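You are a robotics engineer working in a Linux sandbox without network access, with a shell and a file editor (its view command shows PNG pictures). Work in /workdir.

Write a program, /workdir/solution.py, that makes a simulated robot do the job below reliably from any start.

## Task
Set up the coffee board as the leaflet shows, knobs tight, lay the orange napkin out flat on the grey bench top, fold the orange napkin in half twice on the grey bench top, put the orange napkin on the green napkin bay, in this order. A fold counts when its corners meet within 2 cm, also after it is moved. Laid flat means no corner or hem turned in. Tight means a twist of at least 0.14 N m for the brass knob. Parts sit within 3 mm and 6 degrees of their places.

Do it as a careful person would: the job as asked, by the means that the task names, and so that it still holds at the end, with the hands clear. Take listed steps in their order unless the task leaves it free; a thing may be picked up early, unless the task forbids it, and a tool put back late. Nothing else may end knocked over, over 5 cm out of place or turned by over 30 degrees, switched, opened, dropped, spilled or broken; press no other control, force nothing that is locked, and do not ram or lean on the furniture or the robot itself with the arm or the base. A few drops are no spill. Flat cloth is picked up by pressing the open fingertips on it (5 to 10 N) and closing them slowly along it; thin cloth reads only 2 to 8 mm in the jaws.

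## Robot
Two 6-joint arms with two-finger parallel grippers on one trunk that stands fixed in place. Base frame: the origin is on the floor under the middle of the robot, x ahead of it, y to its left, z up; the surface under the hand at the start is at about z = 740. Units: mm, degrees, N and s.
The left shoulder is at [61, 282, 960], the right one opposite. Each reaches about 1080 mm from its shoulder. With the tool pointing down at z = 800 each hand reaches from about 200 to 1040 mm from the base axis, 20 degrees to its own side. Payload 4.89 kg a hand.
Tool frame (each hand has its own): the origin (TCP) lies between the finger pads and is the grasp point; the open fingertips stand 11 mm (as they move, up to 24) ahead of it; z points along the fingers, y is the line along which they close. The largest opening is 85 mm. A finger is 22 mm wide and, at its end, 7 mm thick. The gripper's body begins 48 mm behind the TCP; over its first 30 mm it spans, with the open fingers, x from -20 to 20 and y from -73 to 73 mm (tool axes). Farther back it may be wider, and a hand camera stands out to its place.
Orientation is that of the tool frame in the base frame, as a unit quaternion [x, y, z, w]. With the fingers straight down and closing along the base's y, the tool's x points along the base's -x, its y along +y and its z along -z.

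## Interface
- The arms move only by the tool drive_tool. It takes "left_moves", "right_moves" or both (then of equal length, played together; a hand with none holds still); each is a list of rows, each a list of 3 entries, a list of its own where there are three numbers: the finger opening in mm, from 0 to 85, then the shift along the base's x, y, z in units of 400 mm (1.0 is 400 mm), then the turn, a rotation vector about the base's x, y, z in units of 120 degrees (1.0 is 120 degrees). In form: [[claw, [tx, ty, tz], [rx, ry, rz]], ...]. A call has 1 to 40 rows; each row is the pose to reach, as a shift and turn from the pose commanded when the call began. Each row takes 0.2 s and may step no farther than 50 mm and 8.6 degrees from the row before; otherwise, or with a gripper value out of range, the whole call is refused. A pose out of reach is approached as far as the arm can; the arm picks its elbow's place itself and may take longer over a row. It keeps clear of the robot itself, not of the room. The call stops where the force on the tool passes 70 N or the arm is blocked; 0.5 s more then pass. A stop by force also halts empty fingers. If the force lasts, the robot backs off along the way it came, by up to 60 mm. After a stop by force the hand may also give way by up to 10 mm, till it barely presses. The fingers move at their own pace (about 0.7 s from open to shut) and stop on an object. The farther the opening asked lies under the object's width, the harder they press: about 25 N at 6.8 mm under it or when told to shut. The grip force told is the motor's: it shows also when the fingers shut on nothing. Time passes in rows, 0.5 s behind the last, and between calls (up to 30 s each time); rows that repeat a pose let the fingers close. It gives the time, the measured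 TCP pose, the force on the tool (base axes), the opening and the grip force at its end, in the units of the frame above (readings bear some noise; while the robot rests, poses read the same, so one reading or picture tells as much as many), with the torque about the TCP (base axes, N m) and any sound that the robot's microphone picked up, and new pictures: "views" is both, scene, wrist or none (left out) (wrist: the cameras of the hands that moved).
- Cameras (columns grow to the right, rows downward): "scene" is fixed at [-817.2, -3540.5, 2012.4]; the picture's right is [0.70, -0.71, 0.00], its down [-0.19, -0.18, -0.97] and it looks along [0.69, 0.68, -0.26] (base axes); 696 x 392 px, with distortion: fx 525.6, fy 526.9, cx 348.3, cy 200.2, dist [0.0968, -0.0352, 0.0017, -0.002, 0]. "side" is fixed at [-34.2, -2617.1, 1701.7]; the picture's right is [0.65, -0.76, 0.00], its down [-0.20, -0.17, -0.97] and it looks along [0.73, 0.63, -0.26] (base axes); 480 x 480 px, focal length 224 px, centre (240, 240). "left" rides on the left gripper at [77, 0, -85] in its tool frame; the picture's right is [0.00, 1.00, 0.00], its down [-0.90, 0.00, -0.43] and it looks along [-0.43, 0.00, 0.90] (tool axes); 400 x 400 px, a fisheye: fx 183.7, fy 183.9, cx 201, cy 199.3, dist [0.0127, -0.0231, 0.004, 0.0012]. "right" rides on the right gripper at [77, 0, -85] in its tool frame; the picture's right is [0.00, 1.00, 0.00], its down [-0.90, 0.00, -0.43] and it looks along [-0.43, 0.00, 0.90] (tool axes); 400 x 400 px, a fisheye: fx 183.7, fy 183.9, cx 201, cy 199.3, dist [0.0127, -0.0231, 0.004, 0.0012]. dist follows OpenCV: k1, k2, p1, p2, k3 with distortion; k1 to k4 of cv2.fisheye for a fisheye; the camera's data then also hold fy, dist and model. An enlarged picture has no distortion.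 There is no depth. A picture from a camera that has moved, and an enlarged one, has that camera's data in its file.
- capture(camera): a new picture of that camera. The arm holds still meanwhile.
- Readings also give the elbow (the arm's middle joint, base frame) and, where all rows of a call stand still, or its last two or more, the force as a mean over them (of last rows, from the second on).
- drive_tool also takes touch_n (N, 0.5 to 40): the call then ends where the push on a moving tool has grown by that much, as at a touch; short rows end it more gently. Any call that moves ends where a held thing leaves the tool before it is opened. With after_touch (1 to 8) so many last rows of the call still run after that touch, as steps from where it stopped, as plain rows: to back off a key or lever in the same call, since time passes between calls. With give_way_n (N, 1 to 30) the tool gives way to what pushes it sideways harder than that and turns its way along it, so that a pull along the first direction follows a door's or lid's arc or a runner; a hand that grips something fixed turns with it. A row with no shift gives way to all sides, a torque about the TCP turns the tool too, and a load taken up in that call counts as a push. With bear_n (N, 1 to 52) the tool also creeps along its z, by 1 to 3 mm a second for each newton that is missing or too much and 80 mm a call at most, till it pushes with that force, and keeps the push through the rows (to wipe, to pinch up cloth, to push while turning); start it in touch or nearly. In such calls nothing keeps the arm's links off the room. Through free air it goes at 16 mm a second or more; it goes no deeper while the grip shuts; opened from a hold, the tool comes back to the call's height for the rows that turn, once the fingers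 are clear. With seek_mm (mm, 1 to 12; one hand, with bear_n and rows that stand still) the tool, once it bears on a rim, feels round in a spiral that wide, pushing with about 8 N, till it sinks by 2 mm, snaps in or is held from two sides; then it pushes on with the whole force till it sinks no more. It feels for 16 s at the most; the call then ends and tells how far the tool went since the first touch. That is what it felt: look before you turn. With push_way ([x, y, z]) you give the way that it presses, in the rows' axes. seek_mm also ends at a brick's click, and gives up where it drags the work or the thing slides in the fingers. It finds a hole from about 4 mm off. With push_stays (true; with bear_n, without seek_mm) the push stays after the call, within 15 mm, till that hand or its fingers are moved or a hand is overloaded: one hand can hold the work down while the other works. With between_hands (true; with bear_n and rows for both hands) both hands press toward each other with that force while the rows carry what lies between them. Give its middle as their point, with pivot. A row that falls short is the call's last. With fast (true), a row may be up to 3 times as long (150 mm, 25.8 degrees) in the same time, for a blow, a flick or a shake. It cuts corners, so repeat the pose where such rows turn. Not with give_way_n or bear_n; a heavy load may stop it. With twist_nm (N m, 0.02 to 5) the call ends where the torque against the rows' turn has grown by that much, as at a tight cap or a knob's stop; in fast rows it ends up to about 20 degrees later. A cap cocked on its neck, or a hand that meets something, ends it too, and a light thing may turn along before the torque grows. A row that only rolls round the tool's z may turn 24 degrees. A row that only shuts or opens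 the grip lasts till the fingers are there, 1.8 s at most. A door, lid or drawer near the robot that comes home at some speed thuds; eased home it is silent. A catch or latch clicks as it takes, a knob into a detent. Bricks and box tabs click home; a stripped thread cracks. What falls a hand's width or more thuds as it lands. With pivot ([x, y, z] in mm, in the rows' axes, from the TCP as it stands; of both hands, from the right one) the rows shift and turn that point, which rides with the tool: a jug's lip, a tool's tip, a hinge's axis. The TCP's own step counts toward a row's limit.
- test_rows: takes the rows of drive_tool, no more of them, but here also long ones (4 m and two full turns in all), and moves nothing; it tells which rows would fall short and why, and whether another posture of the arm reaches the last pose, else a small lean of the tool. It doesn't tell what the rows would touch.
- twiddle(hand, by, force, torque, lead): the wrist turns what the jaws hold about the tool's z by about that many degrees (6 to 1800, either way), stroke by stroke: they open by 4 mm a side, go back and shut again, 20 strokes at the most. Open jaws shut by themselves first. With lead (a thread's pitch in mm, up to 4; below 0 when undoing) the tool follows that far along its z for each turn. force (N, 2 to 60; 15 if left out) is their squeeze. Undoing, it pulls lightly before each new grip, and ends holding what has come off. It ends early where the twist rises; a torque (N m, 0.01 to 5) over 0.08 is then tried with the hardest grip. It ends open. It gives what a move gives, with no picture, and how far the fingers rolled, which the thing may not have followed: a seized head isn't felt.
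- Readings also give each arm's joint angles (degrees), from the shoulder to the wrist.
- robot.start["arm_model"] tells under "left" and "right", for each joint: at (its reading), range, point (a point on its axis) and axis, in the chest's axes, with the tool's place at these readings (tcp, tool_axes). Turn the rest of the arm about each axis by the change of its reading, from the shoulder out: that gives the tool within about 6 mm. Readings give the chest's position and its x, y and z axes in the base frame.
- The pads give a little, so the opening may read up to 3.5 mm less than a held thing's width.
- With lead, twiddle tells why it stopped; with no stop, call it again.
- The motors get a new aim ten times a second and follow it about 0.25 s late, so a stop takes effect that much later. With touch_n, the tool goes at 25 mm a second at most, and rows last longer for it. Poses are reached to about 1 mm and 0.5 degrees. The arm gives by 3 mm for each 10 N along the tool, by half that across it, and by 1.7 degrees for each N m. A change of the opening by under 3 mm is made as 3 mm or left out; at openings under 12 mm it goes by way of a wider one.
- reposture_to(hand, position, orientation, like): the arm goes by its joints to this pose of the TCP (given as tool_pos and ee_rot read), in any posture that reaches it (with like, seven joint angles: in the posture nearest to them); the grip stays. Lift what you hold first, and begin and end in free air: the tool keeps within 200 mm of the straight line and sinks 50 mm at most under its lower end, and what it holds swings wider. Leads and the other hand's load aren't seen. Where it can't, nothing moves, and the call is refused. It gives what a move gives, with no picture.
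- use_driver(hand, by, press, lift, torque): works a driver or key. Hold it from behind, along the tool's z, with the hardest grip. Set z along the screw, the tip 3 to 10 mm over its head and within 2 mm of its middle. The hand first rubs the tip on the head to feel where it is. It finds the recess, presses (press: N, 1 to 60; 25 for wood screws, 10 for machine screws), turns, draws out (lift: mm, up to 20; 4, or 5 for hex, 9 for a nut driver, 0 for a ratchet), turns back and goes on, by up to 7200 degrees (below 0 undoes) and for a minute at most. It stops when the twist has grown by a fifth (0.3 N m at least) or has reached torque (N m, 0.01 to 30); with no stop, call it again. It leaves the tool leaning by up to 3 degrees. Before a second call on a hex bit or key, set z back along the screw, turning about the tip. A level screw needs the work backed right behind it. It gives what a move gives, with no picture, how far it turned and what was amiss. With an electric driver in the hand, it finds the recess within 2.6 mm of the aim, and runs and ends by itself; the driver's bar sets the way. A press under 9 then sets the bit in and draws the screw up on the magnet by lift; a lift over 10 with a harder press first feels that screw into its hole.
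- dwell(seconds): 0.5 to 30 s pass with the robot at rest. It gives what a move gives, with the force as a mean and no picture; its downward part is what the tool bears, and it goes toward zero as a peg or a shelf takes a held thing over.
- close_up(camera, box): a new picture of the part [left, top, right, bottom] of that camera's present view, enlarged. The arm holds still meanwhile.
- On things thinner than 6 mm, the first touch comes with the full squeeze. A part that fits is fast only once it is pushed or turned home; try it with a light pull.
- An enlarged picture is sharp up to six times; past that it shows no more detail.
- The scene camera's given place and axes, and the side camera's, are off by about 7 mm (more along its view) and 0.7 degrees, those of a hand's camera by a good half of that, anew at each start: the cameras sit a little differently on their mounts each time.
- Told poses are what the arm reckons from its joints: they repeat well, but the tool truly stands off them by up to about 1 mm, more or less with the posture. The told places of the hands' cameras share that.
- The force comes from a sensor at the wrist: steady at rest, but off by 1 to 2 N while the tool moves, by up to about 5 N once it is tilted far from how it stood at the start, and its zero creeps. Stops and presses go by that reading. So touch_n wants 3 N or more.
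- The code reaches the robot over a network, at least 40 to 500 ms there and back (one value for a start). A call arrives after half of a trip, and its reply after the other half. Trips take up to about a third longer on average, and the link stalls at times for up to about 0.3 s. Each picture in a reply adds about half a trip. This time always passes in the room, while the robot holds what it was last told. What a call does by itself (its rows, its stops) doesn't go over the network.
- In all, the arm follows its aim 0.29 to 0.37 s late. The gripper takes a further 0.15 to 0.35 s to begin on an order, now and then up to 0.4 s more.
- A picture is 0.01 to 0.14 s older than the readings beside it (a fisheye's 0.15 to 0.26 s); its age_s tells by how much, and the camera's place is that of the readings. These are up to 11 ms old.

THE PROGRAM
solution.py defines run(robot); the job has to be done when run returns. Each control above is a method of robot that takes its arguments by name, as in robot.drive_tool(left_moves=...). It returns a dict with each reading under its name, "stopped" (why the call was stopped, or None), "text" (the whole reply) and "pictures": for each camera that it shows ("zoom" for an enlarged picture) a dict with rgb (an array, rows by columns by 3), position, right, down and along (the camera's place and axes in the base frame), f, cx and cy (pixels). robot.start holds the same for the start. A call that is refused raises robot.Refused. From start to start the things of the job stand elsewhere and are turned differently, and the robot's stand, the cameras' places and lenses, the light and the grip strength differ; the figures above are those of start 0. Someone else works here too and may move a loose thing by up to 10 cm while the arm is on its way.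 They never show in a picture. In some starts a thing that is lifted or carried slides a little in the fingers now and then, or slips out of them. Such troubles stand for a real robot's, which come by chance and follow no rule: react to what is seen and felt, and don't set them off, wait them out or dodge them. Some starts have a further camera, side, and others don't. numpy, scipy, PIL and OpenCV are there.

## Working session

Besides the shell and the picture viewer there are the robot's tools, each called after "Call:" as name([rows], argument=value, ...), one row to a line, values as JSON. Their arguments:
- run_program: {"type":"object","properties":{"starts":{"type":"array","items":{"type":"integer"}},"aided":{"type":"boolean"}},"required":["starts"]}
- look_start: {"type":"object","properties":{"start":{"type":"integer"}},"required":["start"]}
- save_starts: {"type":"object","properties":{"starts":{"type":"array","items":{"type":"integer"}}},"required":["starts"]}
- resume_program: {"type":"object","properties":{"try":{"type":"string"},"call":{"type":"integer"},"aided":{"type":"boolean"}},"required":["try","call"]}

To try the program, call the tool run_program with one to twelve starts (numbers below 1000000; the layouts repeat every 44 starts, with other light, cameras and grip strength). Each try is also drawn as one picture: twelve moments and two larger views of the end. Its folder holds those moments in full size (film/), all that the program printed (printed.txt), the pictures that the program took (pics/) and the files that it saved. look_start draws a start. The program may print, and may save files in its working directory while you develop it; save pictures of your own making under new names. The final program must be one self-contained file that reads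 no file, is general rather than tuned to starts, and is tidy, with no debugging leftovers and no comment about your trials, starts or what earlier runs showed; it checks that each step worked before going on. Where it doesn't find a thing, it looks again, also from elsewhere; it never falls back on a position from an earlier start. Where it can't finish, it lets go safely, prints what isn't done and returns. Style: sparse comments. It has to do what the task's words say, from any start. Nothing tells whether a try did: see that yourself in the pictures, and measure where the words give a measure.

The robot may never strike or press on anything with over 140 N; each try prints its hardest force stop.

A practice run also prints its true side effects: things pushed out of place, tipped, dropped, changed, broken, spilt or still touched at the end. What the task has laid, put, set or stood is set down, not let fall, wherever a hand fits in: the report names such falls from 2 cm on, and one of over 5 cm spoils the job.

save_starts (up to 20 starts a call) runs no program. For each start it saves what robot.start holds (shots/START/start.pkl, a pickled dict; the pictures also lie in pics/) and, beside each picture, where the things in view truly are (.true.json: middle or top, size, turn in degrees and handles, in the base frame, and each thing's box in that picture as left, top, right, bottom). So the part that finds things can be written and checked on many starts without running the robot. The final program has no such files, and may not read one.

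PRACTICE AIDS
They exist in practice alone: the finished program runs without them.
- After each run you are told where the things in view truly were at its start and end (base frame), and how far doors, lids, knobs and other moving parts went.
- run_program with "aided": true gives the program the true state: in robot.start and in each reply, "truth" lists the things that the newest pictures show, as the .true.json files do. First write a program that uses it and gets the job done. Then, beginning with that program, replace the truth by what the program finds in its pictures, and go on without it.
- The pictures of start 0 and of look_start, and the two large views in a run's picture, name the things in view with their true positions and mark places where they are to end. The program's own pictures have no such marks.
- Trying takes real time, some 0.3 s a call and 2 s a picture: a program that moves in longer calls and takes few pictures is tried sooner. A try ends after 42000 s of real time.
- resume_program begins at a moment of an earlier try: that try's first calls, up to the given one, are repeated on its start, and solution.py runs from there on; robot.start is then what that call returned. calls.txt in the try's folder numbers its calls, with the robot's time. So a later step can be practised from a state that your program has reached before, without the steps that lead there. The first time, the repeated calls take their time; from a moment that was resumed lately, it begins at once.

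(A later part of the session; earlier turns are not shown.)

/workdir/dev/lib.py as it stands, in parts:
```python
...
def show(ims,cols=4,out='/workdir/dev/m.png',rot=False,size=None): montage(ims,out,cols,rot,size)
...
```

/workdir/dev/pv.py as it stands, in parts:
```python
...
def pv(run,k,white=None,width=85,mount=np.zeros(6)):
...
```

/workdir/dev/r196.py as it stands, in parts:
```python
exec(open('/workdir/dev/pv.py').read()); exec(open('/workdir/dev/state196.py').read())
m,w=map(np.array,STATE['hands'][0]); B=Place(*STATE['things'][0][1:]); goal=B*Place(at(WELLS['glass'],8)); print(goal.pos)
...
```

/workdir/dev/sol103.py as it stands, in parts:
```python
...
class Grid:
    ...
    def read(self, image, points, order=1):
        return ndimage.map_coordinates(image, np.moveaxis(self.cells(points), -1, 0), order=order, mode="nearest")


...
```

View /workdir/runs/103_start208/film.png

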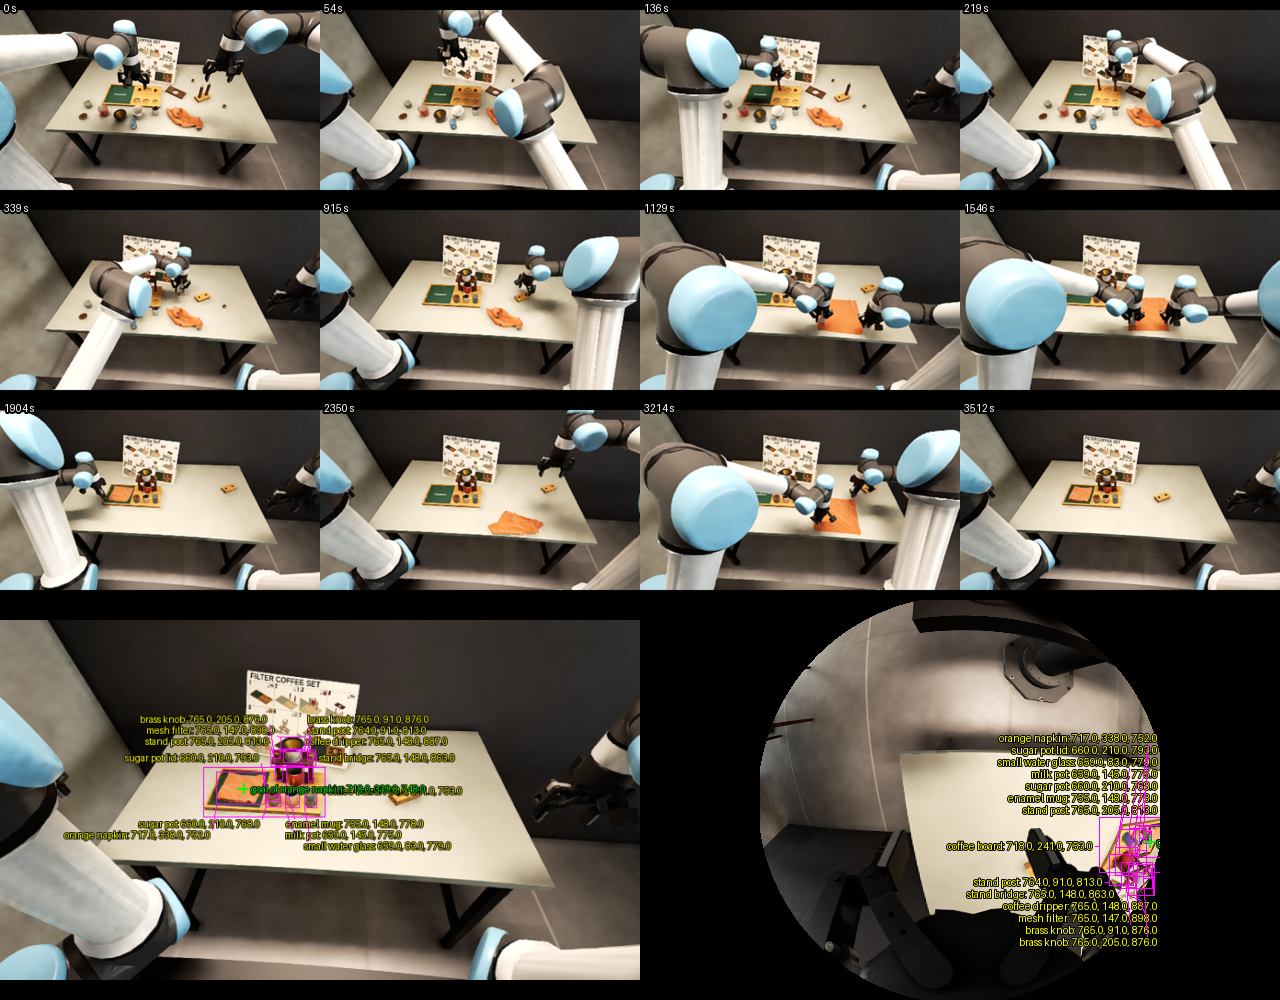

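```bash
cd /workdir; python3 - <<'E'
exec(open('/workdir/dev/pv.py').read())
ims=[]
for n,lo,hi in ((205,100,330),(201,130,300)):
    fs=sorted(glob.glob(f'/workdir/runs/103_start{n}/pics/*.png'),key=lambda f:int(os.path.basename(f).split('_')[0]))
    idx=[i for i,f in enumerate(fs) if 'zoom' not in f and lo<int(os.path.basename(f).split('_')[0])<hi]
    for i in sorted({j for i in idx for j in (i-1,i,i+1,i+2)})[:20]:
        im=cv2.resize(cv2.imread(fs[i]),(200,200)); cv2.putText(im,f'{n} {os.path.basename(fs[i])[:-4]}',(2,14),0,.5,(0,255,0),1); ims.append(im)
show(ims,8)
E
```

```text
(no output)
```

View /workdir/dev/m.png

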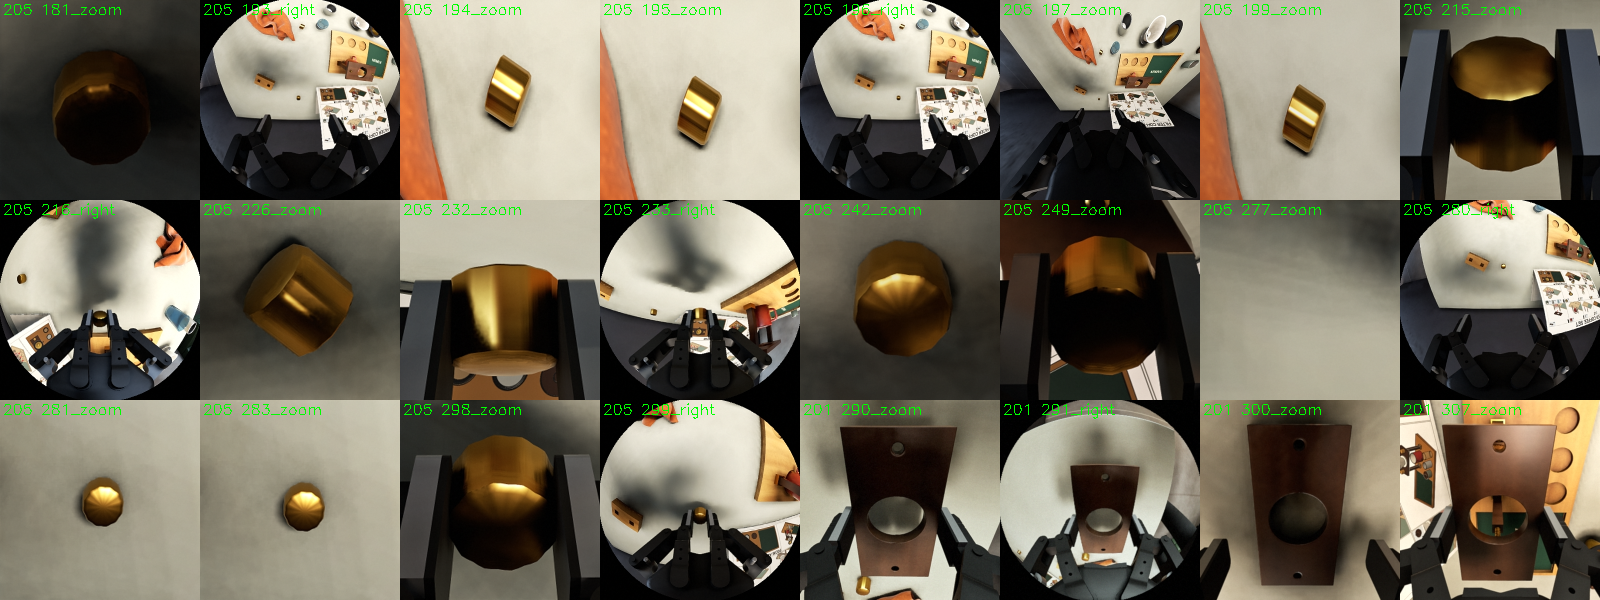

